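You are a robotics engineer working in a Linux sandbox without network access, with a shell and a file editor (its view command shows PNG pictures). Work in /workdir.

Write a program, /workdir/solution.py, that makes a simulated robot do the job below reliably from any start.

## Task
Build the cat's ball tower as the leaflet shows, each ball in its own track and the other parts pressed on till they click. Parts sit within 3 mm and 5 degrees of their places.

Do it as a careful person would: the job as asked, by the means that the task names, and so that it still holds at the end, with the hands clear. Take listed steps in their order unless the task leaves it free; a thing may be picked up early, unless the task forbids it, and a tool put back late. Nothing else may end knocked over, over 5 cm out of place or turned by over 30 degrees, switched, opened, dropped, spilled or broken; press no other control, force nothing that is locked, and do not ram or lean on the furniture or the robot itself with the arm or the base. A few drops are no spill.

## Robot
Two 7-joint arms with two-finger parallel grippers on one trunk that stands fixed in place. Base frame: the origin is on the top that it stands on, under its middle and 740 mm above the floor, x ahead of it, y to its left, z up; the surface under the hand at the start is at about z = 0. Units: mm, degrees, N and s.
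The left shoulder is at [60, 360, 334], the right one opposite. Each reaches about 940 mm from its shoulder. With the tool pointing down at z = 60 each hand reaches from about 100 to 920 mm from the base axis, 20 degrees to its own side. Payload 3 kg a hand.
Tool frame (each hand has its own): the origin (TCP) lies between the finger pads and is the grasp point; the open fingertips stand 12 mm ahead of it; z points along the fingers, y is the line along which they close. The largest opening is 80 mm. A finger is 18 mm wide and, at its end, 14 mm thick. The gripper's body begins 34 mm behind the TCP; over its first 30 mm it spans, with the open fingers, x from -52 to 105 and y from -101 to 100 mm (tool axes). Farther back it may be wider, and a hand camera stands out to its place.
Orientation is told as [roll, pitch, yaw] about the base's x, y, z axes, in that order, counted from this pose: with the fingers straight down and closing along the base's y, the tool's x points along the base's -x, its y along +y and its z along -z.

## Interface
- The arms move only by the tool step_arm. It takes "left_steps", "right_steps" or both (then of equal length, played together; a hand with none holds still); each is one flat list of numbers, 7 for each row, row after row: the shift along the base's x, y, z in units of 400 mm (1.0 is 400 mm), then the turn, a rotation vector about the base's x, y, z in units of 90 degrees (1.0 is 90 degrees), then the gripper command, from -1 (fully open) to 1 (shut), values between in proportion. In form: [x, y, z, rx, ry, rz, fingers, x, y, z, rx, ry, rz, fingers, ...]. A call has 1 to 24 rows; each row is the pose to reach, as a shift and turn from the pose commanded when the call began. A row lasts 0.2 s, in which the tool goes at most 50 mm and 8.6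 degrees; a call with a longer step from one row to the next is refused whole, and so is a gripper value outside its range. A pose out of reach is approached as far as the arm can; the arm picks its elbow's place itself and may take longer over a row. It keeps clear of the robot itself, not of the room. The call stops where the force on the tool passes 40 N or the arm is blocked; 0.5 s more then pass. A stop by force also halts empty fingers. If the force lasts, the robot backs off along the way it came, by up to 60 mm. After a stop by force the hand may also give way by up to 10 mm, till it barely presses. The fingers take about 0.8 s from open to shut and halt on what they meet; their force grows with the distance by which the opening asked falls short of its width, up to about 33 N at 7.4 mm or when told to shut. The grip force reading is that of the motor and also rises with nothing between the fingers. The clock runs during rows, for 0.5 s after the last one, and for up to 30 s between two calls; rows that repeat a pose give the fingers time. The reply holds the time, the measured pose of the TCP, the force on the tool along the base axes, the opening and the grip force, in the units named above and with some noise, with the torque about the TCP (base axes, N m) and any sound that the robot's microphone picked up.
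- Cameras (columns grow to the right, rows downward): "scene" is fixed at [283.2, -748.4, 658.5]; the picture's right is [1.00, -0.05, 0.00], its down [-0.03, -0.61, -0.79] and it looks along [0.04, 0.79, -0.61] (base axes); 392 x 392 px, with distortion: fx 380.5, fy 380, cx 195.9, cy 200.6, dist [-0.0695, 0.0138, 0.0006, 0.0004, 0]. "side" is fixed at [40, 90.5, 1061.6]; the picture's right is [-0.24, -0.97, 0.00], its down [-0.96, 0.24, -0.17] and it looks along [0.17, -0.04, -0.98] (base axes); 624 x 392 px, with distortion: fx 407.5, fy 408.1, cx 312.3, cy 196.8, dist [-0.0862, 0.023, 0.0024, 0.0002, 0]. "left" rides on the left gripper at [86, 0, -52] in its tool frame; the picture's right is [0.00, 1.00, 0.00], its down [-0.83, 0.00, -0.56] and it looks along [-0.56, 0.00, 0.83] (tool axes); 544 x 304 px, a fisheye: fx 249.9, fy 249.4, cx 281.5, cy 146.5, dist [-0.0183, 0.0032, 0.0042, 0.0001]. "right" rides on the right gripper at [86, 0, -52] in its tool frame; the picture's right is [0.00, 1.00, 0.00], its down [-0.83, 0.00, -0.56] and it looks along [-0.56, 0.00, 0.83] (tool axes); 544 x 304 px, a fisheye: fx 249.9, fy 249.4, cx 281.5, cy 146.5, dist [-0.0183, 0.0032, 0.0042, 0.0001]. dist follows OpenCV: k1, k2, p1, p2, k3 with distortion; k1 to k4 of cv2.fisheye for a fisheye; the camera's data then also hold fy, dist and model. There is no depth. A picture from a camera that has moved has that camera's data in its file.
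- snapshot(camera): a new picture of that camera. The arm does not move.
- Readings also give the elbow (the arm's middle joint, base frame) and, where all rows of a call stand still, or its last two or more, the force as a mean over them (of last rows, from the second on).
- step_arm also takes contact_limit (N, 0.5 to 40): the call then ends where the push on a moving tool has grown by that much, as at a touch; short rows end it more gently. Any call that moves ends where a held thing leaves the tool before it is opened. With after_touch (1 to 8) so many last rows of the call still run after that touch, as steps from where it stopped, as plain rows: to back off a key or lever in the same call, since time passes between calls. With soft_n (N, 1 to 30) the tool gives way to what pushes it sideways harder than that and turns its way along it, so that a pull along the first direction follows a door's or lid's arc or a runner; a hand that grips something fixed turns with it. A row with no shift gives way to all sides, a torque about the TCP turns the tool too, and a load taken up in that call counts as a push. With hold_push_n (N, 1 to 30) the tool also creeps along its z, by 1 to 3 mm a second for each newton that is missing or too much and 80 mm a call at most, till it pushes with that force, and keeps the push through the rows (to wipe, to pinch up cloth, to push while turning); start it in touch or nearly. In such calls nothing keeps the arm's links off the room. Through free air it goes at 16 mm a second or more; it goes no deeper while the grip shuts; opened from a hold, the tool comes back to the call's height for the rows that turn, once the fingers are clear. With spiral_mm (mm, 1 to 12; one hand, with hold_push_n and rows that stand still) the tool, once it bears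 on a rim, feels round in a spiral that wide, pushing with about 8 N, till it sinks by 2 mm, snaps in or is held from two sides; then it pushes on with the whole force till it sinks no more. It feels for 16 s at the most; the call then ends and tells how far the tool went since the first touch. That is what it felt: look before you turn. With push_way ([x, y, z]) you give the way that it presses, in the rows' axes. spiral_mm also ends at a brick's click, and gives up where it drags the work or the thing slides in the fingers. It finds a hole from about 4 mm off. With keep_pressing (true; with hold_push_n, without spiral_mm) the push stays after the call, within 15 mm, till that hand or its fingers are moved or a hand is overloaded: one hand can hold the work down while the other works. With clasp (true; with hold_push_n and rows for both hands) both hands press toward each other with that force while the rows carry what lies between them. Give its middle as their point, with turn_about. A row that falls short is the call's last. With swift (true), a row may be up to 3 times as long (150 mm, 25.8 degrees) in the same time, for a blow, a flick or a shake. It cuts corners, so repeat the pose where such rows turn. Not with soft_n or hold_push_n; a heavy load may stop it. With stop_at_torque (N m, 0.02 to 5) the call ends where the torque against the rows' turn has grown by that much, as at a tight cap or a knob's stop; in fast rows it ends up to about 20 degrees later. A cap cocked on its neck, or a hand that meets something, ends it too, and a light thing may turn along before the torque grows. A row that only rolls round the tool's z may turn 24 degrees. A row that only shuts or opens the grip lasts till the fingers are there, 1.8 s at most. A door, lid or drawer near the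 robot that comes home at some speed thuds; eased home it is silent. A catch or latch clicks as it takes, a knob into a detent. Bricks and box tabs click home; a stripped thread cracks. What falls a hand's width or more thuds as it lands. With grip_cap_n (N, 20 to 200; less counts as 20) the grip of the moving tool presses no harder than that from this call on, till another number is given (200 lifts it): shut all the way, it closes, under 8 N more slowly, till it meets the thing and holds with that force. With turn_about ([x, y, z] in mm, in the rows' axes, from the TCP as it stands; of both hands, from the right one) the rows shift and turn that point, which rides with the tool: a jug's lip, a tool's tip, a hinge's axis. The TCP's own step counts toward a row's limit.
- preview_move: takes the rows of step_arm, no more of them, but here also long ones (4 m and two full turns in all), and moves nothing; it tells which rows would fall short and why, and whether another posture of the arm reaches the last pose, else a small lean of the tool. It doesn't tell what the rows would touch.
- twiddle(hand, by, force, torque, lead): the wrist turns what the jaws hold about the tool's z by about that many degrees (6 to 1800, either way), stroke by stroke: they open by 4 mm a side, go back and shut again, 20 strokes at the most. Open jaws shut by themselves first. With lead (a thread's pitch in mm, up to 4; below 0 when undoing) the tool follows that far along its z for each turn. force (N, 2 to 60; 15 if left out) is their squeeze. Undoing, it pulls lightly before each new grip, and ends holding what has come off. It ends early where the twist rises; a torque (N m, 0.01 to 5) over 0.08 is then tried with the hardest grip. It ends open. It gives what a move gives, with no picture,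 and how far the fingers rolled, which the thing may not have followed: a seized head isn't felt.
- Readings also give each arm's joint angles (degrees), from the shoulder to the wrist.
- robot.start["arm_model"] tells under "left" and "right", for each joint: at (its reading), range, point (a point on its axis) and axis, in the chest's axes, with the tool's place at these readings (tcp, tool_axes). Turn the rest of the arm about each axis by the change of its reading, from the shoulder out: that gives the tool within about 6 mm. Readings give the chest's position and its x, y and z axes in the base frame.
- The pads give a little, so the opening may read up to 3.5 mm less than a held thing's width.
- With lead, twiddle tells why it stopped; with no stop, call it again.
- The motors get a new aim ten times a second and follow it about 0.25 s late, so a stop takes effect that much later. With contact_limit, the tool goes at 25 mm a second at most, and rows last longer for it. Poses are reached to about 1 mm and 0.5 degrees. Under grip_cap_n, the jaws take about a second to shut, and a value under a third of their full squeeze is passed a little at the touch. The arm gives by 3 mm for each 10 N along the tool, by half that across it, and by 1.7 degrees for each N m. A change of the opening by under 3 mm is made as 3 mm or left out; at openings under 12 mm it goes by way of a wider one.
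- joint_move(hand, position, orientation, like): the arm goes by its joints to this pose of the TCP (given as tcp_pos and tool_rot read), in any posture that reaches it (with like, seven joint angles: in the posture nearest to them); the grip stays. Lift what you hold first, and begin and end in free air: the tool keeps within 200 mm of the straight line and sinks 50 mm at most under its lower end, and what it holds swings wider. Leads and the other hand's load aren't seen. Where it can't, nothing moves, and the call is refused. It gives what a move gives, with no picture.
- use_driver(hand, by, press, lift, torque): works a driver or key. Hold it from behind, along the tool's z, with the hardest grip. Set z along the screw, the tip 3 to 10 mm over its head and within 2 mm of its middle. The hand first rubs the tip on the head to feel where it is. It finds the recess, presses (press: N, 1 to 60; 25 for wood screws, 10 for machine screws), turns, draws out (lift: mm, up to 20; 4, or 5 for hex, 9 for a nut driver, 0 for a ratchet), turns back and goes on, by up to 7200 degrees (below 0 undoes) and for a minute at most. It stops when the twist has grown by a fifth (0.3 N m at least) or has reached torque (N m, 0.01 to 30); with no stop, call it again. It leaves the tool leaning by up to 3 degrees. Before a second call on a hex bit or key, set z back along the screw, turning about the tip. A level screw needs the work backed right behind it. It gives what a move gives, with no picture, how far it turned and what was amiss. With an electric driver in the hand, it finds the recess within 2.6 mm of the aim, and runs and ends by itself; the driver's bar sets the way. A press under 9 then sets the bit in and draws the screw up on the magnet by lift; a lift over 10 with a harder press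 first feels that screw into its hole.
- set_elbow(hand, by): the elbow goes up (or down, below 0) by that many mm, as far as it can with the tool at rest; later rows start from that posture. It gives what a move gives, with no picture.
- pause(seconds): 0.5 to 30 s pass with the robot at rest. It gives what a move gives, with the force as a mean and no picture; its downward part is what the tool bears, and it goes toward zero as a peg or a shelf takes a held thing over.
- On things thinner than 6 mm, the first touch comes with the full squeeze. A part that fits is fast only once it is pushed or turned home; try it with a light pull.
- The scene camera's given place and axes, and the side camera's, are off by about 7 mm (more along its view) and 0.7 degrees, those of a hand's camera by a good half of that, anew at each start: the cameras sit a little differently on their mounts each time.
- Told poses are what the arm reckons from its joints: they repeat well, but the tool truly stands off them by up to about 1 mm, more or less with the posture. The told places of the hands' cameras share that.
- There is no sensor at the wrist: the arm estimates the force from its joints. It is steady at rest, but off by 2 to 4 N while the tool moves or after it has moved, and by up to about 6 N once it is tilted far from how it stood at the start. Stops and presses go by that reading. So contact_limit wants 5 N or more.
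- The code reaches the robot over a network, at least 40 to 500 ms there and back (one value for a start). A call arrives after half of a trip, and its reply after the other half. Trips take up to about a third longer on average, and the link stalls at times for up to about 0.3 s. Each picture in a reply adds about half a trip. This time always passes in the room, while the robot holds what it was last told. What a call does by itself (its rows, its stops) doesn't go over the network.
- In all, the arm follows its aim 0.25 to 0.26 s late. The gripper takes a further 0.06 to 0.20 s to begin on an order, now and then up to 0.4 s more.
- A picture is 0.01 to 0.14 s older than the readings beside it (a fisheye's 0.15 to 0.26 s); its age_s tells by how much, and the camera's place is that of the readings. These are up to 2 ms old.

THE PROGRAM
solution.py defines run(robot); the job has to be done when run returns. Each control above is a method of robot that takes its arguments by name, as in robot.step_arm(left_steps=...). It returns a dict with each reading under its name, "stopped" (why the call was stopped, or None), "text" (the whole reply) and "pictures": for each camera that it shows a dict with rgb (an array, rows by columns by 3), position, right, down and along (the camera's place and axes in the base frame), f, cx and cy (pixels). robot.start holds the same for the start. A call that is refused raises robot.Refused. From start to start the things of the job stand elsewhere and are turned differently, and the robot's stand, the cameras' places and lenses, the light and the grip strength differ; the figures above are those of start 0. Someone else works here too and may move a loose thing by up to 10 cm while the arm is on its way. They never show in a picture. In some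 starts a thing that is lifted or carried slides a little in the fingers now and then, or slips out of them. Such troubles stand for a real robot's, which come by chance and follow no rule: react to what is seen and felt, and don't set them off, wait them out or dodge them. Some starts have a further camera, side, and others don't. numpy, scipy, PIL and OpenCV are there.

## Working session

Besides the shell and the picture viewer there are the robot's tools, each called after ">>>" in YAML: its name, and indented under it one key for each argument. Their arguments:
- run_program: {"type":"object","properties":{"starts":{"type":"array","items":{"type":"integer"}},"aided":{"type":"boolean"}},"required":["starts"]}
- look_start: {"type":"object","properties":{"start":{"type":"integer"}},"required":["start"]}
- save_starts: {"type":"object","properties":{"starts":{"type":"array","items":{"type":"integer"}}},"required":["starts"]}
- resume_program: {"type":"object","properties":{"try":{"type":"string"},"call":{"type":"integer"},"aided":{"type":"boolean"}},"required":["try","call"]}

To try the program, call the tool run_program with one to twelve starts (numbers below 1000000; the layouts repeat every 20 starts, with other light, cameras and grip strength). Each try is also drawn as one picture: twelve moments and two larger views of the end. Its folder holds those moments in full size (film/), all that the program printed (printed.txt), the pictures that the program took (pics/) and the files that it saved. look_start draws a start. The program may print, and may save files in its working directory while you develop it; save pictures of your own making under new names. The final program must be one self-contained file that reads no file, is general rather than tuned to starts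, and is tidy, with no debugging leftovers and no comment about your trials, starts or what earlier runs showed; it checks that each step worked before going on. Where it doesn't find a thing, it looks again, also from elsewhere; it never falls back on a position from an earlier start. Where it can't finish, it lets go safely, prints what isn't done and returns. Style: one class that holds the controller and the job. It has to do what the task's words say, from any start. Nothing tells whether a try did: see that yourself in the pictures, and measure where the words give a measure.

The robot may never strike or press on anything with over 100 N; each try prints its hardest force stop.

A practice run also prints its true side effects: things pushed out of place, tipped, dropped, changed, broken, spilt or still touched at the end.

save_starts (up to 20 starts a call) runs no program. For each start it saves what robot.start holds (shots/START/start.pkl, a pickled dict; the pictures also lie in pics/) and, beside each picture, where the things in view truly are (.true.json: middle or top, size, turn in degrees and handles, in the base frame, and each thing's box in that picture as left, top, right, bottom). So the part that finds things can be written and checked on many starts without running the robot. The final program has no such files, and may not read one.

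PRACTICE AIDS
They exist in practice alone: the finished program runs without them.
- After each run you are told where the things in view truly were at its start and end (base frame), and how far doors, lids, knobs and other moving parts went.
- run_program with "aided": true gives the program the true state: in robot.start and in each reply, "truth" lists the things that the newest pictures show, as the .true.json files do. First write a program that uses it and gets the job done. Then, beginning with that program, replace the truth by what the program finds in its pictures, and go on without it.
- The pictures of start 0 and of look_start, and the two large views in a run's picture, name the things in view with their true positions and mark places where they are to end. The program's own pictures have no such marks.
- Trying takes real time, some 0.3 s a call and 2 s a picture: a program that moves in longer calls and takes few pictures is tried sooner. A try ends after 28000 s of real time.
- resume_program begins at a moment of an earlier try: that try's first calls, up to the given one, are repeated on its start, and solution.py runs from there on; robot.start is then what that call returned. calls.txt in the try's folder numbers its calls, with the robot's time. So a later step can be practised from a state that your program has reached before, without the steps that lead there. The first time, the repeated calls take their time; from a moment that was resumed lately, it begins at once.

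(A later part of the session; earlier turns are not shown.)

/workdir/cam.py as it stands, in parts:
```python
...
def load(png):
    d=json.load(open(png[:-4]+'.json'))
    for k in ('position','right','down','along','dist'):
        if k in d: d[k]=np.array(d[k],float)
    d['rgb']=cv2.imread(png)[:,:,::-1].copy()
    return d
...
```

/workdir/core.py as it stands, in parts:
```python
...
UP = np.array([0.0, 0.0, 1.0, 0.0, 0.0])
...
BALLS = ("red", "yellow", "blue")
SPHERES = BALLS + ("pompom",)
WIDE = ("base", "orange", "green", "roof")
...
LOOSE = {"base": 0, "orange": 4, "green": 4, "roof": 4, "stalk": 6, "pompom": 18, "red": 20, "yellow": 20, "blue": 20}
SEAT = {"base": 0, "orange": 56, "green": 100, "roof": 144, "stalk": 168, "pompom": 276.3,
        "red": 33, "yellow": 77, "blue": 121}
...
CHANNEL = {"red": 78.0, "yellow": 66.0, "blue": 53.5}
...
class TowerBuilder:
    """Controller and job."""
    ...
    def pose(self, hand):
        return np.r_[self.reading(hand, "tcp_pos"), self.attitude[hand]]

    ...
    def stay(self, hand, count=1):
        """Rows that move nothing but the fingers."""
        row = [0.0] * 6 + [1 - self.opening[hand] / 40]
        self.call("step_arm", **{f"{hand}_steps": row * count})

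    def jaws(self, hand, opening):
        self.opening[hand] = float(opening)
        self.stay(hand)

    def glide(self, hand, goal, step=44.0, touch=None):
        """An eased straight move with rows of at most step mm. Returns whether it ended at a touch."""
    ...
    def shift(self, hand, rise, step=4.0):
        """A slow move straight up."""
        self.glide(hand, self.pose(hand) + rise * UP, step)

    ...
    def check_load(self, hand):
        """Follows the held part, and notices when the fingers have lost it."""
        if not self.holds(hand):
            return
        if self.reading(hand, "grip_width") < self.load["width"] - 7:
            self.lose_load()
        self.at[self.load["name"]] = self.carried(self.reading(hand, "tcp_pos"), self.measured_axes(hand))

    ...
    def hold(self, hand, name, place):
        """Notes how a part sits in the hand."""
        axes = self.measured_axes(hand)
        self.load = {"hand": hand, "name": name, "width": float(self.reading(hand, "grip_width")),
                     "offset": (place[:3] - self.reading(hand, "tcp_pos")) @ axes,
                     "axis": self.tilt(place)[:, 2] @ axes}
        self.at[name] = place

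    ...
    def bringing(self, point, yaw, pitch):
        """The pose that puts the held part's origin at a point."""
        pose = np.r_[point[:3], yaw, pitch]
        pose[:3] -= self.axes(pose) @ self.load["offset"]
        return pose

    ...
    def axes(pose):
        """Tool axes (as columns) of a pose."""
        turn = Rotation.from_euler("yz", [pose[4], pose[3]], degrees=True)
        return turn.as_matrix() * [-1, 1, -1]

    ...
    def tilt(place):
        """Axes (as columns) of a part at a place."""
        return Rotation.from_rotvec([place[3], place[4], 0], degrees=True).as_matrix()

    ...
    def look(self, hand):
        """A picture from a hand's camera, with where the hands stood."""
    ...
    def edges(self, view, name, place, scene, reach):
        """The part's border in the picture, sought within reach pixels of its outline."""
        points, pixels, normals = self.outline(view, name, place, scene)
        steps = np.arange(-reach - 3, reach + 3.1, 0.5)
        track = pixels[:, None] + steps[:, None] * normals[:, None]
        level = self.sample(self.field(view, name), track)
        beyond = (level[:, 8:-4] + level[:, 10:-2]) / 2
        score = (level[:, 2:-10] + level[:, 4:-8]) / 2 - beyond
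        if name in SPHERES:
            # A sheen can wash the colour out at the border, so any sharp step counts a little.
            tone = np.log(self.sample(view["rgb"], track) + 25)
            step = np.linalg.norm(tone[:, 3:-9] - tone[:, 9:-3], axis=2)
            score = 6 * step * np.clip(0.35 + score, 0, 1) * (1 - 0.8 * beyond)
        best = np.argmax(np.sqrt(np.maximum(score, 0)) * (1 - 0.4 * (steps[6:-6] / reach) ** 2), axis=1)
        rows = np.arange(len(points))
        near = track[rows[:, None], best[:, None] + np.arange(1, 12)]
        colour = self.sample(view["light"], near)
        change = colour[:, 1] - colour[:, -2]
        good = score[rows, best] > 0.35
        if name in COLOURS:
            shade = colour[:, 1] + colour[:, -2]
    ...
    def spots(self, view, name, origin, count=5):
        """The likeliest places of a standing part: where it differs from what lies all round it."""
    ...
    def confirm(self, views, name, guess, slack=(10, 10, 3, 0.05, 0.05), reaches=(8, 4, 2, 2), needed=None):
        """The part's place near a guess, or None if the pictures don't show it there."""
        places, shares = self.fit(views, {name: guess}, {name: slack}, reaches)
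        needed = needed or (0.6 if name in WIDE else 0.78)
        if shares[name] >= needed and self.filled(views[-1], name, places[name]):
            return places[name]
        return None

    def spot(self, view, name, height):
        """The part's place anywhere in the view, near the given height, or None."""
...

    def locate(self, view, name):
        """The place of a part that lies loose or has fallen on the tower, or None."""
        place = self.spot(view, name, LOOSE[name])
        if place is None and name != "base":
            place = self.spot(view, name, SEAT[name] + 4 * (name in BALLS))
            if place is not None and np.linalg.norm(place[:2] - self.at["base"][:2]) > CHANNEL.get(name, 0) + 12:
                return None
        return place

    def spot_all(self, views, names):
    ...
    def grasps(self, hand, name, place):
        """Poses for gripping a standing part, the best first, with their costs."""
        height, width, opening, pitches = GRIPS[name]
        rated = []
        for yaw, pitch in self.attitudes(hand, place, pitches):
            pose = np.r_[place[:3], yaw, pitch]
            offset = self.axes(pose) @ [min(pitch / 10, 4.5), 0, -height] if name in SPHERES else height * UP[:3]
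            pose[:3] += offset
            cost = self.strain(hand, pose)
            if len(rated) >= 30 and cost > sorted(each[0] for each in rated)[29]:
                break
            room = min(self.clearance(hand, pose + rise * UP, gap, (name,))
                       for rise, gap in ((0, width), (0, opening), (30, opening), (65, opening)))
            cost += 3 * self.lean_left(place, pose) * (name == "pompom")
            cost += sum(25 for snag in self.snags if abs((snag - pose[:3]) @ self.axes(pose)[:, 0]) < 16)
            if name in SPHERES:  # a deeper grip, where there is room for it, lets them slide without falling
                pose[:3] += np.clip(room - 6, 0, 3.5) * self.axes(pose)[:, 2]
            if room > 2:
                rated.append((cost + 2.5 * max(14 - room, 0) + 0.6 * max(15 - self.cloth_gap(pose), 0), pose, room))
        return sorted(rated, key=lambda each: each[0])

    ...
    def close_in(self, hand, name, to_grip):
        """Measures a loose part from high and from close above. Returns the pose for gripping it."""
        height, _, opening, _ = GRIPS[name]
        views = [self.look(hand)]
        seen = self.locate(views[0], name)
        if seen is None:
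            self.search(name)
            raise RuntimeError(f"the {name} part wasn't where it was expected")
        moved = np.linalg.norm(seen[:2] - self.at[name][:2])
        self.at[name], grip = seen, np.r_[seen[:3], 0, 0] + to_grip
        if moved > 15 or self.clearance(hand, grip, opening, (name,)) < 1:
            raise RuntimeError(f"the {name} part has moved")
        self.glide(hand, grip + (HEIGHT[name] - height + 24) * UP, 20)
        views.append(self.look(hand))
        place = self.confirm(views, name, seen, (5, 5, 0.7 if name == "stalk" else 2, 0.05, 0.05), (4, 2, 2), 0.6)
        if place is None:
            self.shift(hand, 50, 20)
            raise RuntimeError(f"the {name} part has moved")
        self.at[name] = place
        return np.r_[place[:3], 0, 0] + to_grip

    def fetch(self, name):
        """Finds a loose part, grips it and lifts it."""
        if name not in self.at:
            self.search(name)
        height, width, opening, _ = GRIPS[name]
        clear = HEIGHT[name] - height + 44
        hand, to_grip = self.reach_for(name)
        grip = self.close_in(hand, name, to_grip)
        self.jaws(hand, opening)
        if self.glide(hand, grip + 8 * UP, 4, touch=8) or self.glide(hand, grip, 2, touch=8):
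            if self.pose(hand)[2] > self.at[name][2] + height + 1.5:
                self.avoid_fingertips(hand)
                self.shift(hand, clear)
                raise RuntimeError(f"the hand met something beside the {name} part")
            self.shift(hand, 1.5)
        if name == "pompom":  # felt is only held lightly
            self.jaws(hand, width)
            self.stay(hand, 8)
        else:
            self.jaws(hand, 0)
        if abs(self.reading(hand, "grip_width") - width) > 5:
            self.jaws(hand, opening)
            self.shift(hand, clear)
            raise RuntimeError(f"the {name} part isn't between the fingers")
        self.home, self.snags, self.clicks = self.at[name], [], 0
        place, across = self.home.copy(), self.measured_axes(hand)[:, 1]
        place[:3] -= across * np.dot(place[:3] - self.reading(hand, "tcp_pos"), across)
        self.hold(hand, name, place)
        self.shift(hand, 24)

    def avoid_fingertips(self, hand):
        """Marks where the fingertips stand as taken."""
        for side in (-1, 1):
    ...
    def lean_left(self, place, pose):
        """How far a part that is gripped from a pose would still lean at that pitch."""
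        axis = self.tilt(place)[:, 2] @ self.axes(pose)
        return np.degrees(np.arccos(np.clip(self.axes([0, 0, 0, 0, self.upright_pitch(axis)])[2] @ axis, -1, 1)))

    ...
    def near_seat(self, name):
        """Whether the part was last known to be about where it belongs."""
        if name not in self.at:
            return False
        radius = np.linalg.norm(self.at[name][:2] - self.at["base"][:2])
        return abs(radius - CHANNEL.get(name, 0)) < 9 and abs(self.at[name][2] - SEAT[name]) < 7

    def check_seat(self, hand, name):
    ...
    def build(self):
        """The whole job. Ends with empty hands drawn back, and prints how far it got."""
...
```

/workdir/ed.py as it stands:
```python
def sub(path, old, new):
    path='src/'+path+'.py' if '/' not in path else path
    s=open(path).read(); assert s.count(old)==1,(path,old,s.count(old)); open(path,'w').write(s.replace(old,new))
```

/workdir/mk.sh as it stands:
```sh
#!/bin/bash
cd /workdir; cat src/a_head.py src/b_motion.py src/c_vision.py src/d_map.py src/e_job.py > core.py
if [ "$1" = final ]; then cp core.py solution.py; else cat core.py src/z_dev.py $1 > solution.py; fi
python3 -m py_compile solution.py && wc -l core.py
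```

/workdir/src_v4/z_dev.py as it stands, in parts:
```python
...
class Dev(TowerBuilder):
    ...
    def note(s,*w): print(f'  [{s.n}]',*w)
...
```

>>> run_program:
  starts: [90,91,92,93,94,95,96,97,98,99]
  aided: false

```text
start 90: the program ran to its end; ended at 423 s after 244 calls; force stops 0; side effects: none; picture: runs/061_start90/film.png
truly, at the start (base frame, mm): cat tower base middle [324.0, -37.0, 34.0], turned 12.0 degrees; track ball middle [236.0, 280.0, 22.0], turned -89.0 degrees; track ball middle [237.0, 205.0, 22.0], turned -89.0 degrees; track ball middle [236.0, 355.0, 22.0], turned -89.0 degrees; middle ball track middle [391.0, 292.0, 32.0], turned -89.0 degrees; upper ball track middle [422.0, -365.0, 32.0], turned -85.0 degrees; tower roof middle [267.0, -290.0, 22.0], turned -85.0 degrees; spring stalk middle [264.0, -424.0, 58.0], turned -85.0 degrees; felt pompom middle [425.0, -220.0, 21.0], turned 126.0 degrees; second cat tower tray middle [351.0, -331.0, 9.0], turned -85.0 degrees; cat tower leaflet middle [635.0, -40.0, 133.0], turned -90.0 degrees; first cat tower tray middle [342.0, 271.0, 6.0], turned -89.0 degrees; blue t-shirt middle [349.0, 506.0, 39.0], its own corners (two of the hem, then the upper outer ends) [[353.0, 428.0, 7.0], [322.0, 511.0, 2.0], [448.0, 525.0, 1.0], [277.0, 449.0, 3.0]], the middle of its top edge [424.0, 566.0, 7.0], 15% lying open
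truly, at the end (base frame, mm): cat tower base middle [323.0, -37.0, 34.0], turned 12.0 degrees; track ball middle [255.0, 2.0, 33.0], turned -77.0 degrees; track ball middle [267.0, -5.0, 77.0], turned -105.0 degrees; track ball middle [278.0, -9.0, 121.0], turned -68.0 degrees; middle ball track middle [323.0, -37.0, 84.0], turned -119.0 degrees; upper ball track middle [323.0, -37.0, 128.0], turned -55.0 degrees; tower roof middle [323.0, -37.0, 162.0], turned -70.0 degrees; spring stalk middle [323.0, -37.0, 220.0], turned -39.0 degrees; felt pompom middle [323.0, -37.0, 277.0], turned 66.0 degrees; blue t-shirt middle [349.0, 506.0, 39.0], its own corners (two of the hem, then the upper outer ends) [[353.0, 428.0, 7.0], [322.0, 511.0, 2.0], [448.0, 525.0, 1.0], [277.0, 449.0, 3.0]], the middle of its top edge [424.0, 566.0, 7.0], 15% lying open; second cat tower tray middle [351.0, -331.0, 9.0], turned -85.0 degrees; first cat tower tray middle [342.0, 272.0, 6.0], turned -89.0 degrees
The tower is built.

start 91: the program ran to its end; ended at 373 s after 246 calls; force stops 0; side effects: none; picture: runs/061_start91/film.png
truly, at the start (base frame, mm): cat tower base middle [345.0, 15.0, 34.0], turned 91.0 degrees; track ball middle [228.0, 304.0, 22.0], turned -86.0 degrees; track ball middle [234.0, 229.0, 22.0], turned -86.0 degrees; track ball middle [223.0, 379.0, 22.0], turned -86.0 degrees; middle ball track middle [382.0, 325.0, 32.0], turned -86.0 degrees; upper ball track middle [408.0, -332.0, 32.0], turned -92.0 degrees; tower roof middle [263.0, -239.0, 22.0], turned -92.0 degrees; spring stalk middle [243.0, -372.0, 58.0], turned -92.0 degrees; felt pompom middle [380.0, -209.0, 21.0], turned -73.0 degrees; cat tower leaflet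 middle [635.0, -72.0, 133.0], turned -91.0 degrees; second cat tower tray middle [341.0, -290.0, 9.0], turned -92.0 degrees; first cat tower tray middle [334.0, 302.0, 6.0], turned -86.0 degrees
truly, at the end (base frame, mm): cat tower base middle [343.0, 17.0, 34.0], turned 91.0 degrees; track ball middle [276.0, 56.0, 33.0], turned -78.0 degrees; track ball middle [288.0, 49.0, 77.0], turned -103.0 degrees; track ball middle [297.0, 41.0, 121.0], turned -96.0 degrees; middle ball track middle [343.0, 17.0, 84.0], turned -117.0 degrees; upper ball track middle [343.0, 17.0, 128.0], turned -62.0 degrees; tower roof middle [343.0, 17.0, 162.0], turned -77.0 degrees; spring stalk middle [343.0, 17.0, 220.0], turned -62.0 degrees; felt pompom middle [343.0, 17.0, 277.0], turned -57.0 degrees; blue t-shirt middle [349.0, 556.0, 39.0], its own corners (two of the hem, then the upper outer ends) [[353.0, 478.0, 7.0], [322.0, 561.0, 2.0], [448.0, 575.0, 1.0], [277.0, 499.0, 3.0]], the middle of its top edge [424.0, 616.0, 7.0], 15% lying open; first cat tower tray middle [334.0, 301.0, 6.0], turned -86.0 degrees; second cat tower tray middle [341.0, -290.0, 9.0], turned -92.0 degrees
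The tower is built.

start 92: the program ran to its end; ended at 452 s after 248 calls; force stops 0; side effects: none; picture: runs/061_start92/film.png
truly, at the start (base frame, mm): cat tower base middle [252.0, -35.0, 34.0], turned -165.0 degrees; track ball middle [206.0, 272.0, 22.0], turned -91.0 degrees; track ball middle [204.0, 197.0, 22.0], turned -91.0 degrees; track ball middle [207.0, 347.0, 22.0], turned -91.0 degrees; middle ball track middle [361.0, 279.0, 32.0], turned -91.0 degrees; upper ball track middle [366.0, -362.0, 32.0], turned -90.0 degrees; tower roof middle [218.0, -274.0, 22.0], turned -90.0 degrees; spring stalk middle [203.0, -407.0, 58.0], turned -90.0 degrees; felt pompom middle [363.0, -227.0, 21.0], turned 117.0 degrees; cat tower leaflet middle [595.0, -60.0, 133.0], turned -90.0 degrees; second cat tower tray middle [298.0, -322.0, 9.0], turned -90.0 degrees; first cat tower tray middle [311.0, 260.0, 6.0], turned -91.0 degrees
truly, at the end (base frame, mm): cat tower base middle [251.0, -34.0, 34.0], turned -164.0 degrees; track ball middle [184.0, 5.0, 33.0], turned -83.0 degrees; track ball middle [194.0, -1.0, 77.0], turned -93.0 degrees; track ball middle [206.0, -5.0, 121.0], turned -82.0 degrees; middle ball track middle [251.0, -34.0, 84.0], turned -121.0 degrees; upper ball track middle [251.0, -34.0, 128.0], turned -60.0 degrees; tower roof middle [251.0, -34.0, 162.0], turned -76.0 degrees; spring stalk middle [251.0, -34.0, 220.0], turned -46.0 degrees; felt pompom middle [251.0, -34.0, 277.0], turned 71.0 degrees; blue t-shirt middle [299.0, 506.0, 39.0], its own corners (two of the hem, then the upper outer ends) [[303.0, 428.0, 7.0], [272.0, 511.0, 2.0], [398.0, 525.0, 1.0], [227.0, 449.0, 3.0]], the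 middle of its top edge [374.0, 566.0, 7.0], 15% lying open; second cat tower tray middle [298.0, -322.0, 9.0], turned -90.0 degrees; first cat tower tray middle [311.0, 260.0, 6.0], turned -91.0 degrees
The tower is built.

start 93: the program ran to its end; ended at 658 s after 403 calls; force stops 1, the hardest at 40 N; side effects: none; picture: runs/061_start93/film.png
truly, at the start (base frame, mm): cat tower base middle [315.0, -35.0, 34.0], turned -72.0 degrees; track ball middle [289.0, 268.0, 22.0], turned -88.0 degrees; track ball middle [291.0, 193.0, 22.0], turned -88.0 degrees; track ball middle [287.0, 343.0, 22.0], turned -88.0 degrees; middle ball track middle [444.0, 282.0, 32.0], turned -88.0 degrees; upper ball track middle [453.0, -421.0, 32.0], turned -97.0 degrees; tower roof middle [317.0, -315.0, 22.0], turned -97.0 degrees; spring stalk middle [286.0, -446.0, 58.0], turned -97.0 degrees; felt pompom middle [498.0, 76.0, 17.0], turned 108.0 degrees; cat tower leaflet middle [692.0, -37.0, 133.0], turned -90.0 degrees; first cat tower tray middle [394.0, 261.0, 6.0], turned -88.0 degrees; blue t-shirt middle [399.0, 505.0, 39.0], its own corners (two of the hem, then the upper outer ends) [[403.0, 428.0, 7.0], [372.0, 511.0, 2.0], [499.0, 525.0, 1.0], [327.0, 449.0, 3.0]], the middle of its top edge [474.0, 566.0, 7.0], 15% lying open; second cat tower tray middle [390.0, -373.0, 9.0], turned -97.0 degrees
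truly, at the end (base frame, mm): cat tower base middle [315.0, -33.0, 34.0], turned -72.0 degrees; track ball middle [248.0, 11.0, 33.0], turned -121.0 degrees; track ball middle [260.0, 0.0, 77.0], turned -104.0 degrees; track ball middle [270.0, -7.0, 121.0], turned -81.0 degrees; middle ball track middle [315.0, -33.0, 84.0], turned -118.0 degrees; upper ball track middle [315.0, -33.0, 128.0], turned -67.0 degrees; tower roof middle [315.0, -33.0, 162.0], turned -67.0 degrees; spring stalk middle [315.0, -33.0, 220.0], turned -52.0 degrees; felt pompom middle [315.0, -33.0, 277.0], turned -123.0 degrees; blue t-shirt middle [399.0, 505.0, 39.0], its own corners (two of the hem, then the upper outer ends) [[403.0, 428.0, 7.0], [372.0, 511.0, 2.0], [499.0, 525.0, 1.0], [327.0, 449.0, 3.0]], the middle of its top edge [474.0, 566.0, 7.0], 15% lying open; second cat tower tray middle [390.0, -373.0, 9.0], turned -97.0 degrees; first cat tower tray middle [394.0, 261.0, 6.0], turned -88.0 degrees
adding the pompom part: the pompom part has moved
adding the pompom part: the pompom part has moved
adding the pompom part: the pompom didn't find the stalk's tip
The tower is built.

start 94: the program ran to its end; ended at 414 s after 245 calls; force stops 0; side effects: none; picture: runs/061_start94/film.png
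truly, at the start (base frame, mm): cat tower base middle [315.0, -90.0, 34.0], turned -7.0 degrees; track ball middle [230.0, 227.0, 22.0], turned -90.0 degrees; track ball middle [229.0, 152.0, 22.0], turned -90.0 degrees; track ball middle [230.0, 302.0, 22.0], turned -90.0 degrees; middle ball track middle [385.0, 236.0, 32.0], turned -90.0 degrees; upper ball track middle [414.0, -402.0, 32.0], turned -88.0 degrees; tower roof middle [263.0, -320.0, 22.0], turned -88.0 degrees; spring stalk middle [253.0, -453.0, 58.0], turned -88.0 degrees; felt pompom middle [383.0, -249.0, 21.0], turned 151.0 degrees; cat tower leaflet middle [636.0, -72.0, 133.0], turned -87.0 degrees; second cat tower tray middle [344.0, -365.0, 9.0], turned -88.0 degrees
truly, at the end (base frame, mm): cat tower base middle [314.0, -90.0, 34.0], turned -7.0 degrees; track ball middle [246.0, -51.0, 33.0], turned -79.0 degrees; track ball middle [256.0, -58.0, 77.0], turned -91.0 degrees; track ball middle [266.0, -63.0, 121.0], turned -69.0 degrees; middle ball track middle [314.0, -90.0, 84.0], turned -105.0 degrees; upper ball track middle [314.0, -90.0, 128.0], turned -58.0 degrees; tower roof middle [314.0, -90.0, 162.0], turned -57.0 degrees; spring stalk middle [314.0, -90.0, 220.0], turned -43.0 degrees; felt pompom middle [314.0, -90.0, 277.0], turned 84.0 degrees; blue t-shirt middle [349.0, 455.0, 39.0], its own corners (two of the hem, then the upper outer ends) [[353.0, 378.0, 7.0], [322.0, 461.0, 2.0], [449.0, 475.0, 1.0], [277.0, 399.0, 3.0]], the middle of its top edge [424.0, 516.0, 7.0], 15% lying open; second cat tower tray middle [344.0, -365.0, 9.0], turned -88.0 degrees; first cat tower tray middle [335.0, 217.0, 6.0], turned -90.0 degrees
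The tower is built.

start 95: the program ran to its end; ended at 409 s after 252 calls; force stops 0; side effects: none; picture: runs/061_start95/film.png
truly, at the start (base frame, mm): cat tower base middle [376.0, -15.0, 34.0], turned -98.0 degrees; track ball middle [281.0, 271.0, 22.0], turned -83.0 degrees; track ball middle [290.0, 196.0, 22.0], turned -83.0 degrees; track ball middle [273.0, 345.0, 22.0], turned -83.0 degrees; middle ball track middle [434.0, 299.0, 32.0], turned -83.0 degrees; upper ball track middle [463.0, -332.0, 32.0], turned -89.0 degrees; tower roof middle [315.0, -245.0, 22.0], turned -89.0 degrees; spring stalk middle [301.0, -379.0, 58.0], turned -89.0 degrees; felt pompom middle [431.0, -193.0, 21.0], turned 12.0 degrees; cat tower leaflet middle [688.0, -67.0, 133.0], turned -89.0 degrees; first cat tower tray middle [387.0, 273.0, 6.0], turned -83.0 degrees; second cat tower tray middle [395.0, -293.0, 9.0], turned -89.0 degrees; blue t-shirt middle [399.0, 555.0, 39.0], its own corners (two of the hem, then the upper outer ends) [[403.0, 478.0, 7.0], [372.0, 561.0, 2.0], [499.0, 575.0, 1.0], [327.0, 499.0, 3.0]], the middle of its top edge [474.0, 616.0, 7.0], 15% lying open
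truly, at the end (base frame, mm): cat tower base middle [376.0, -14.0, 34.0], turned -98.0 degrees; track ball middle [308.0, 25.0, 33.0], turned -84.0 degrees; track ball middle [319.0, 19.0, 77.0], turned -98.0 degrees; track ball middle [329.0, 11.0, 121.0], turned -91.0 degrees; middle ball track middle [376.0, -14.0, 84.0], turned -113.0 degrees; upper ball track middle [376.0, -14.0, 128.0], turned -60.0 degrees; tower roof middle [376.0, -14.0, 162.0], turned -76.0 degrees; spring stalk middle [376.0, -14.0, 220.0], turned -60.0 degrees; felt pompom middle [376.0, -14.0, 277.0], turned -34.0 degrees; blue t-shirt middle [399.0, 555.0, 39.0], its own corners (two of the hem, then the upper outer ends) [[403.0, 478.0, 7.0], [372.0, 561.0, 2.0], [499.0, 575.0, 1.0], [327.0, 499.0, 3.0]], the middle of its top edge [474.0, 616.0, 7.0], 15% lying open; second cat tower tray middle [395.0, -293.0, 9.0], turned -89.0 degrees; first cat tower tray middle [387.0, 274.0, 6.0], turned -83.0 degrees
The tower is built.

start 96: the program ran to its end; ended at 413 s after 268 calls; force stops 0; side effects: none; picture: runs/061_start96/film.png
truly, at the start (base frame, mm): cat tower base middle [365.0, -30.0, 34.0], turned -92.0 degrees; track ball middle [279.0, 270.0, 22.0], turned -90.0 degrees; track ball middle [280.0, 195.0, 22.0], turned -90.0 degrees; track ball middle [279.0, 345.0, 22.0], turned -90.0 degrees; middle ball track middle [434.0, 281.0, 32.0], turned -90.0 degrees; upper ball track middle [461.0, -400.0, 32.0], turned -85.0 degrees; tower roof middle [306.0, -326.0, 22.0], turned -85.0 degrees; spring stalk middle [303.0, -460.0, 58.0], turned -85.0 degrees; felt pompom middle [519.0, -37.0, 17.0], turned -99.0 degrees; cat tower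 leaflet middle [672.0, 32.0, 133.0], turned -94.0 degrees; first cat tower tray middle [384.0, 261.0, 6.0], turned -90.0 degrees; second cat tower tray middle [390.0, -366.0, 9.0], turned -85.0 degrees; blue t-shirt middle [399.0, 506.0, 39.0], its own corners (two of the hem, then the upper outer ends) [[403.0, 428.0, 7.0], [372.0, 511.0, 2.0], [498.0, 525.0, 1.0], [327.0, 449.0, 3.0]], the middle of its top edge [474.0, 566.0, 7.0], 15% lying open
truly, at the end (base frame, mm): cat tower base middle [365.0, -29.0, 34.0], turned -92.0 degrees; track ball middle [297.0, 10.0, 33.0], turned -120.0 degrees; track ball middle [309.0, 3.0, 77.0], turned -105.0 degrees; track ball middle [318.0, -2.0, 121.0], turned -83.0 degrees; middle ball track middle [365.0, -29.0, 84.0], turned -119.0 degrees; upper ball track middle [365.0, -29.0, 128.0], turned -54.0 degrees; tower roof middle [365.0, -29.0, 162.0], turned -55.0 degrees; spring stalk middle [365.0, -29.0, 220.0], turned -39.0 degrees; felt pompom middle [365.0, -29.0, 277.0], turned -133.0 degrees; blue t-shirt middle [399.0, 506.0, 39.0], its own corners (two of the hem, then the upper outer ends) [[403.0, 428.0, 7.0], [372.0, 511.0, 2.0], [498.0, 525.0, 1.0], [327.0, 449.0, 3.0]], the middle of its top edge [474.0, 566.0, 7.0], 15% lying open; second cat tower tray middle [389.0, -362.0, 9.0], turned -84.0 degrees; first cat tower tray middle [384.0, 261.0, 6.0], turned -90.0 degrees
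The tower is built.

start 97: the program ran to its end; ended at 159 s after 112 calls; force stops 0; side effects: none; picture: runs/061_start97/film.png
truly, at the start (base frame, mm): cat tower base middle [288.0, -42.0, 34.0], turned -62.0 degrees; track ball middle [250.0, 262.0, 22.0], turned -90.0 degrees; track ball middle [250.0, 187.0, 22.0], turned -90.0 degrees; track ball middle [251.0, 337.0, 22.0], turned -90.0 degrees; middle ball track middle [405.0, 271.0, 32.0], turned -90.0 degrees; upper ball track middle [407.0, -384.0, 32.0], turned -92.0 degrees; tower roof middle [262.0, -292.0, 22.0], turned -92.0 degrees; spring stalk middle [243.0, -425.0, 58.0], turned -92.0 degrees; felt pompom middle [489.0, -65.0, 17.0], turned 143.0 degrees; cat tower leaflet middle [634.0, -10.0, 133.0], turned -88.0 degrees; first cat tower tray middle [355.0, 252.0, 6.0], turned -90.0 degrees; second cat tower tray middle [340.0, -343.0, 9.0], turned -92.0 degrees
truly, at the end (base frame, mm): cat tower base middle [232.0, -28.0, 34.0], turned -62.0 degrees; track ball middle [192.0, 41.0, 33.0], turned -151.0 degrees; track ball middle [226.0, 195.0, 20.0], turned -101.0 degrees; track ball middle [251.0, 337.0, 22.0], turned -90.0 degrees; middle ball track middle [355.0, 181.0, 37.0], turned -99.0 degrees; upper ball track middle [407.0, -384.0, 32.0], turned -92.0 degrees; tower roof middle [262.0, -292.0, 22.0], turned -92.0 degrees; spring stalk middle [243.0, -425.0, 58.0], turned -92.0 degrees; felt pompom middle [489.0, -65.0, 17.0], turned 143.0 degrees; blue t-shirt middle [349.0, 505.0, 39.0], its own corners (two of the hem, then the upper outer ends) [[353.0, 428.0, 7.0], [322.0, 511.0, 2.0], [449.0, 525.0, 1.0], [277.0, 449.0, 3.0]], the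 middle of its top edge [424.0, 566.0, 7.0], 15% lying open; second cat tower tray middle [340.0, -343.0, 9.0], turned -92.0 degrees; first cat tower tray middle [355.0, 252.0, 6.0], turned -90.0 degrees
adding the orange part: the orange part slipped out of the fingers
adding the orange part: the orange part has moved
adding the orange part: the orange part has moved
adding the orange part: the orange part has moved
adding the orange part: the orange part has moved
adding the orange part: the orange part has moved
adding the orange part: the orange part has moved
adding the orange part: the orange part has moved
gave up adding the orange part
Not on the tower: orange, yellow, green, blue, roof, stalk, pompom

start 98: the program ran to its end; ended at 487 s after 270 calls; force stops 0; side effects: none; picture: runs/061_start98/film.png
truly, at the start (base frame, mm): cat tower base middle [316.0, -16.0, 34.0], turned -90.0 degrees; track ball middle [233.0, 253.0, 22.0], turned -90.0 degrees; track ball middle [233.0, 178.0, 22.0], turned -90.0 degrees; track ball middle [233.0, 328.0, 22.0], turned -90.0 degrees; middle ball track middle [388.0, 263.0, 32.0], turned -90.0 degrees; upper ball track middle [410.0, -374.0, 32.0], turned -91.0 degrees; tower roof middle [264.0, -283.0, 22.0], turned -91.0 degrees; spring stalk middle [246.0, -416.0, 58.0], turned -91.0 degrees; felt pompom middle [476.0, -183.0, 17.0], turned -101.0 degrees; cat tower leaflet middle [635.0, -80.0, 133.0], turned -91.0 degrees; second cat tower tray middle [343.0, -333.0, 9.0], turned -91.0 degrees; first cat tower tray middle [338.0, 243.0, 6.0], turned -90.0 degrees; blue t-shirt middle [349.0, 505.0, 39.0], its own corners (two of the hem, then the upper outer ends) [[353.0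, 428.0, 7.0], [322.0, 511.0, 2.0], [449.0, 525.0, 1.0], [277.0, 449.0, 3.0]], the middle of its top edge [424.0, 566.0, 7.0], 15% lying open
truly, at the end (base frame, mm): cat tower base middle [314.0, -16.0, 34.0], turned -89.0 degrees; track ball middle [248.0, 23.0, 33.0], turned -78.0 degrees; track ball middle [259.0, 16.0, 77.0], turned -90.0 degrees; track ball middle [267.0, 14.0, 121.0], turned -99.0 degrees; middle ball track middle [314.0, -16.0, 84.0], turned -104.0 degrees; upper ball track middle [314.0, -16.0, 128.0], turned -60.0 degrees; tower roof middle [314.0, -16.0, 162.0], turned -77.0 degrees; spring stalk middle [314.0, -16.0, 220.0], turned -46.0 degrees; felt pompom middle [314.0, -16.0, 277.0], turned -145.0 degrees; blue t-shirt middle [349.0, 505.0, 39.0], its own corners (two of the hem, then the upper outer ends) [[353.0, 428.0, 7.0], [322.0, 511.0, 2.0], [449.0, 525.0, 1.0], [277.0, 449.0, 3.0]], the middle of its top edge [424.0, 566.0, 7.0], 15% lying open; second cat tower tray middle [343.0, -333.0, 9.0], turned -91.0 degrees; first cat tower tray middle [338.0, 243.0, 6.0], turned -90.0 degrees
The tower is built.

start 99: the program ran to its end; ended at 430 s after 249 calls; force stops 0; side effects: none; picture: runs/061_start99/film.png
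truly, at the start (base frame, mm): cat tower base middle [276.0, -31.0, 34.0], turned -164.0 degrees; track ball middle [255.0, 258.0, 22.0], turned -90.0 degrees; track ball middle [255.0, 183.0, 22.0], turned -90.0 degrees; track ball middle [255.0, 333.0, 22.0], turned -90.0 degrees; middle ball track middle [410.0, 269.0, 32.0], turned -90.0 degrees; upper ball track middle [411.0, -386.0, 32.0], turned -94.0 degrees; tower roof middle [270.0, -287.0, 22.0], turned -94.0 degrees; spring stalk middle [245.0, -419.0, 58.0], turned -94.0 degrees; felt pompom middle [427.0, -243.0, 21.0], turned 99.0 degrees; second cat tower tray middle [346.0, -341.0, 9.0], turned -94.0 degrees; cat tower leaflet middle [642.0, -24.0, 133.0], turned -89.0 degrees; first cat tower tray middle [360.0, 249.0, 6.0], turned -90.0 degrees
truly, at the end (base frame, mm): cat tower base middle [277.0, -30.0, 34.0], turned -164.0 degrees; track ball middle [210.0, 9.0, 33.0], turned -79.0 degrees; track ball middle [221.0, 2.0, 77.0], turned -90.0 degrees; track ball middle [233.0, 0.0, 121.0], turned -79.0 degrees; middle ball track middle [277.0, -30.0, 84.0], turned -120.0 degrees; upper ball track middle [277.0, -30.0, 128.0], turned -65.0 degrees; tower roof middle [277.0, -30.0, 162.0], turned -79.0 degrees; spring stalk middle [277.0, -30.0, 220.0], turned -50.0 degrees; felt pompom middle [277.0, -30.0, 277.0], turned 53.0 degrees; blue t-shirt middle [349.0, 506.0, 39.0], its own corners (two of the hem, then the upper outer ends) [[353.0, 428.0, 7.0], [322.0, 511.0, 2.0], [448.0, 525.0, 1.0], [277.0, 449.0, 3.0]], the middle of its top edge [424.0, 566.0, 7.0], 15% lying open; second cat tower tray middle [345.0, -341.0, 9.0], turned -94.0 degrees; first cat tower tray middle [360.0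, 249.0, 6.0], turned -90.0 degrees
The tower is built.
```

View /workdir/runs/061_start97/film.png

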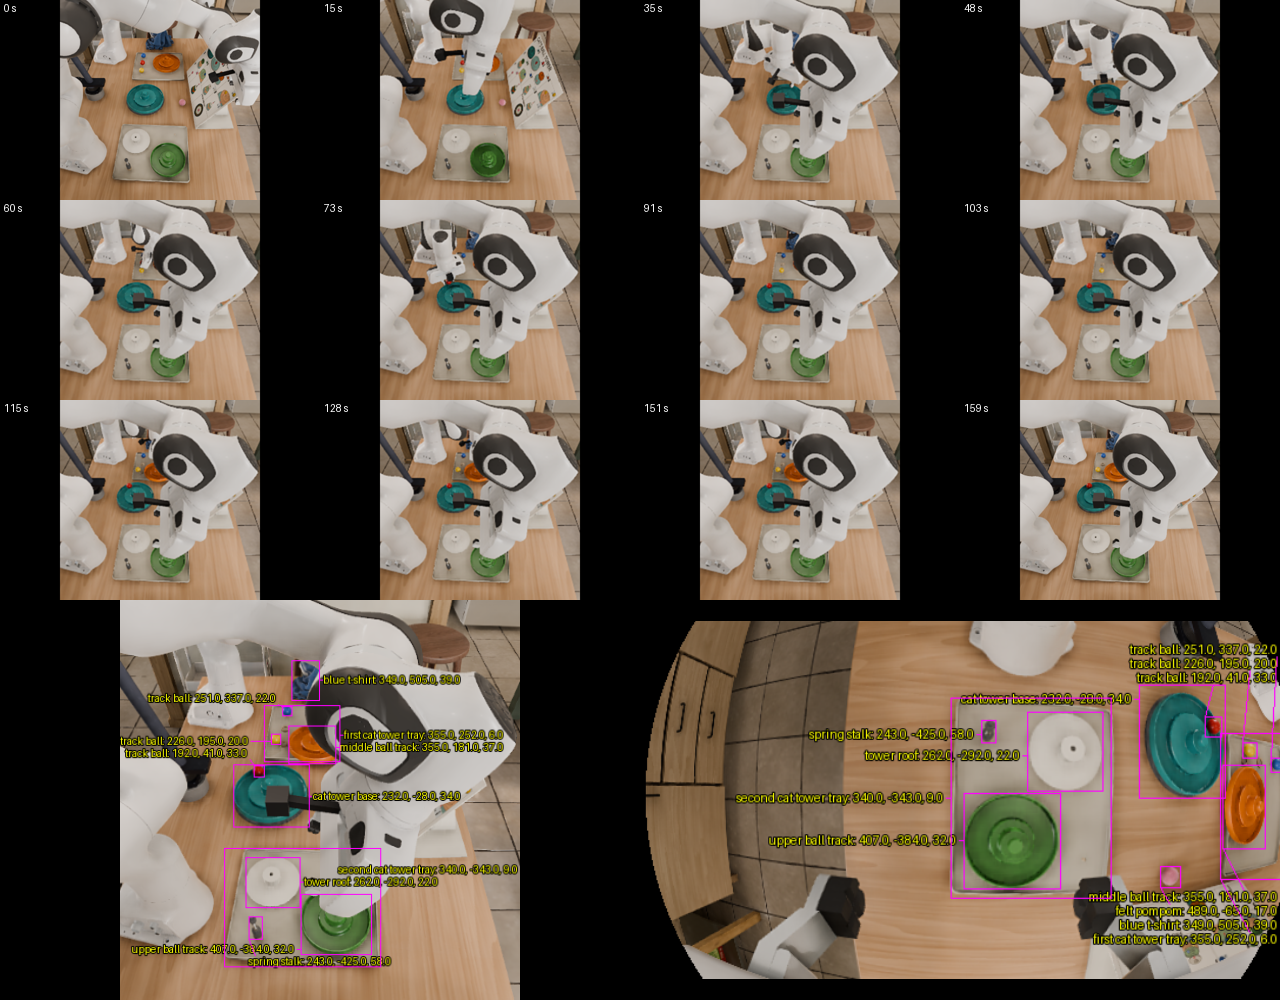

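```bash
cd /workdir && sed -n 44,75p runs/061_start97/calls.txt | awk '{printf "%s:%s@%s ",$1,substr($4,1,4),$2}'; echo; python3 -c "
from PIL import Image
import glob
fs=sorted(glob.glob('runs/061_start97/pics/*.png'))[12:18]
print([f[-13:] for f in fs])
m=Image.new('RGB',(3*476,2*266))
for i,f in enumerate(fs): m.paste(Image.open(f).resize((476,266)),((i%3)*476,(i//3)*266))
m.save('/tmp/m97.png')"
```

```text
44:step@75.4 45:step@77.3 46:step@78.8 47:step@81.3 48:step@83.3 49:step@84.7 50:snap@84.9 51:step@87.5 52:prev@87.8 53:step@90.7 54:snap@90.8 55:step@93.0 56:snap@93.2 57:step@94.5 58:step@97.3 59:step@99.2 60:step@101.0 61:step@103.0 62:prev@103.4 63:step@105.1 64:step@106.9 65:step@108.7 66:prev@109.0 67:step@111.0 68:snap@111.2 69:step@112.7 70:prev@113.0 71:step@114.8 72:snap@115.0 73:step@117.4 74:snap@117.6 75:step@119.7 
['/049_left.png', '/052_left.png', '/063_left.png', '/068_left.png', '/070_left.png', '/085_left.png']
```

View /tmp/m97.png

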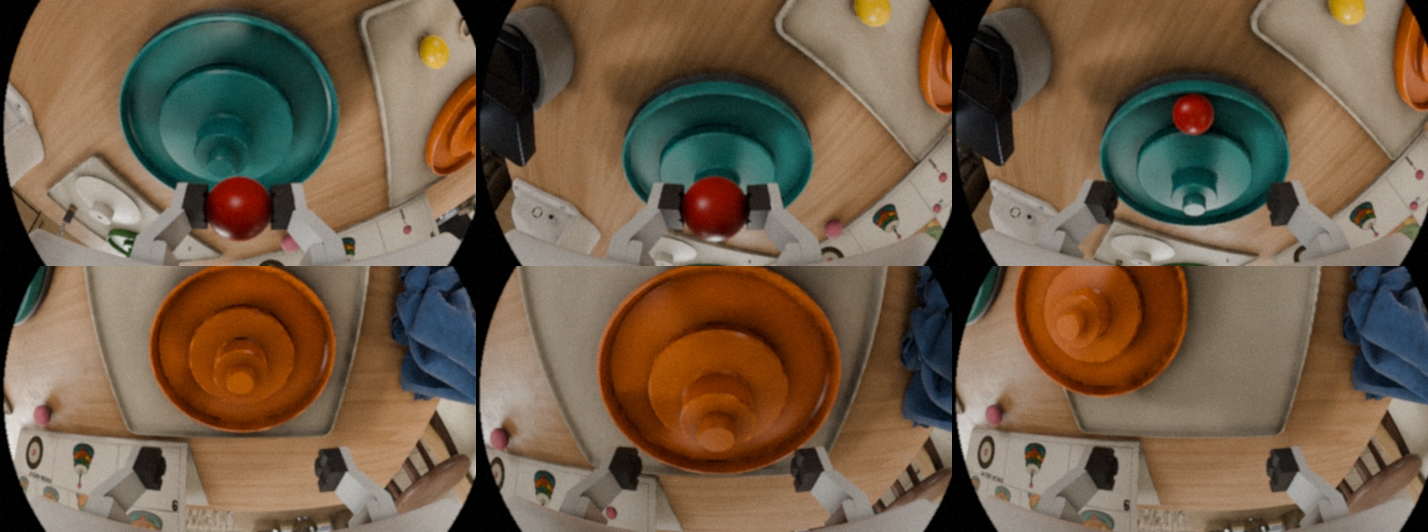

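```bash
cd /workdir && python3 - <<'EOF'
from ed import sub
sub('d_map','''    def locate(self, view, name):
        """The place of a part that lies loose or has fallen on the tower, or None."""
        place = self.spot(view, name, LOOSE[name])
        if place is None and name != "base":
            place = self.spot(view, name, SEAT[name] + 4 * (name in BALLS))
            if place is not None and np.linalg.norm(place[:2] - self.at["base"][:2]) > CHANNEL.get(name, 0) + 12:
                return None
        return place
''','''    def aslant(self, views, name, guesses):
        """The place of a track or the roof that may lie tilted on a rim or on another part, or None."""
        for guess in guesses if name in WIDE else ():
            place = self.confirm(views, name, guess, (10, 10, 10, 8, 8), (24, 16, 12, 8, 4, 2, 2), 0.7)
            if place is not None and place[2] > -6:
                return place
        return None

    def locate(self, view, name):
        """The place of a part that stands loose or has fallen, also on the tower, or None."""
        place = self.spot(view, name, LOOSE[name])
        if place is not None or name == "base":
            return place
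        place = self.spot(view, name, SEAT[name] + 4 * (name in BALLS))
        if place is not None and np.linalg.norm(place[:2] - self.at["base"][:2]) < CHANNEL.get(name, 0) + 12:
            return place
        known = [self.at[name]] if name in self.at else []
        return self.aslant([view], name, known + self.spots(view, name, 15)[:2] + self.spots(view, name, SEAT[name])[:2])
''')
sub('e_job','''            offset = self.axes(pose) @ [min(pitch / 10, 4.5), 0, -height] if name in SPHERES else height * UP[:3]
            pose[:3] += offset
''','''            if name in SPHERES:
                pose[:3] += self.axes(pose) @ [min(pitch / 10, 4.5), 0, -height]
            else:
                pose[:3] += height * self.tilt(place)[:, 2]
''')
sub('e_job','''self.lean_left(place, pose) * (name == "pompom")''','''self.lean_left(place, pose) * (name not in BALLS)''')
sub('e_job','''        views = [self.look(hand)]
        seen = self.locate(views[0], name)
''','''        views, expected = [self.look(hand)], self.at[name]
        seen = self.locate(views[0], name)
''')
sub('e_job','''        moved = np.linalg.norm(seen[:2] - self.at[name][:2])
        self.at[name], grip = seen, np.r_[seen[:3], 0, 0] + to_grip
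        if moved > 15 or self.clearance''','''        self.at[name], grip = seen, np.r_[seen[:3], 0, 0] + to_grip
        if np.linalg.norm(seen[:3] - expected[:3]) > 15 or self.clearance''')
sub('e_job','''(4, 2, 2), 0.6)
        if place is None:
            self.shift(hand, 50, 20)
            raise RuntimeError(f"the {name} part has moved")
        self.at[name] = place
        return np.r_[place[:3], 0, 0] + to_grip
''','''(4, 2, 2), 0.6)
        place = self.aslant(views, name, [seen]) if place is None else place
        self.at[name] = seen if place is None else place
        swing = height * (self.tilt(self.at[name]) - self.tilt(expected))[:, 2] * (name in WIDE)
        if place is None or np.linalg.norm(swing) > 4:
            self.shift(hand, 50, 20)
            raise RuntimeError(f"the {name} part has moved")
        return np.r_[place[:3] + swing, 0, 0] + to_grip
''')
sub('e_job','''        self.hold(hand, name, place)
        self.shift(hand, 24)
''','''        self.hold(hand, name, place)
        if name in WIDE:  # the pads straighten it between them
            self.load["axis"][1] = 0
        self.shift(hand, 24)
''')
sub('e_job','''        return abs(radius - CHANNEL.get(name, 0)) < 9 and abs(self.at[name][2] - SEAT[name]) < 7
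''','''        level = name not in WIDE or np.hypot(*self.at[name][3:]) < 6
        return level and abs(radius - CHANNEL.get(name, 0)) < 9 and abs(self.at[name][2] - SEAT[name]) < 7
''')
EOF
cat > /tmp/inj2.py <<'EOF'

# injected drops of wide parts: (share of the way from home to the tower, or mm short of the tower's axis), fall height
_lu=TowerBuilder.line_up
def line_up(s,n,rise):
    f=s.faults.pop(n,None)
    if f:
        h=s.load['hand']; b=s.at['base'][:2]; d=s.home[:2]-b; d/=np.linalg.norm(d)
        xy=s.home[:2]-d*f[1] if f[0]=='home' else b+d*f[1]
        g=s.bringing(np.r_[xy,f[2]],*s.attitude[h]); p=s.pose(h); p[2]=max(p[2],g[2]); s.glide(h,p); s.glide(h,np.r_[g[:2],p[2:]]); s.glide(h,g,8)
        s.note('INJECT drop',n,s.at[n]); s.jaws(h,70); s.stay(h,3); s.load['width']=99.; s.check_load(h)
    return _lu(s,n,rise)
Dev.line_up=line_up
PLANS=[dict(orange=('home',100,60),green=('home',110,50),roof=('home',70,60)),
       dict(orange=('tower',165,90),green=('tower',150,125),roof=('tower',20,170)),
       dict(orange=('tower',25,85),green=('tower',40,125),roof=('tower',140,170)),
       dict(orange=('tower',100,85),green=('home',140,60),roof=('home',100,60))]
KEY=[288,345,376,315]
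_sv=Dev.survey
def survey(s):
    s.faults={}; _sv(s); k=int(np.argmin([abs(s.at['base'][0]-x) for x in KEY])); s.faults=dict(PLANS[k]); s.note('plan',k)
Dev.survey=survey
_add3=Dev.add
def upto(s,n):
    if n=='stalk': raise KeyboardInterrupt
    _add3(s,n)
Dev.add=upto
def run(robot):
    try: Dev(robot).build()
    except KeyboardInterrupt: print('REACHED stalk')
    print(' '*2500)
EOF
./mk.sh /tmp/inj2.py; awk 'length>120' core.py
```

```text
1331 core.py
        return self.aslant([view], name, known + self.spots(view, name, 15)[:2] + self.spots(view, name, SEAT[name])[:2])
```

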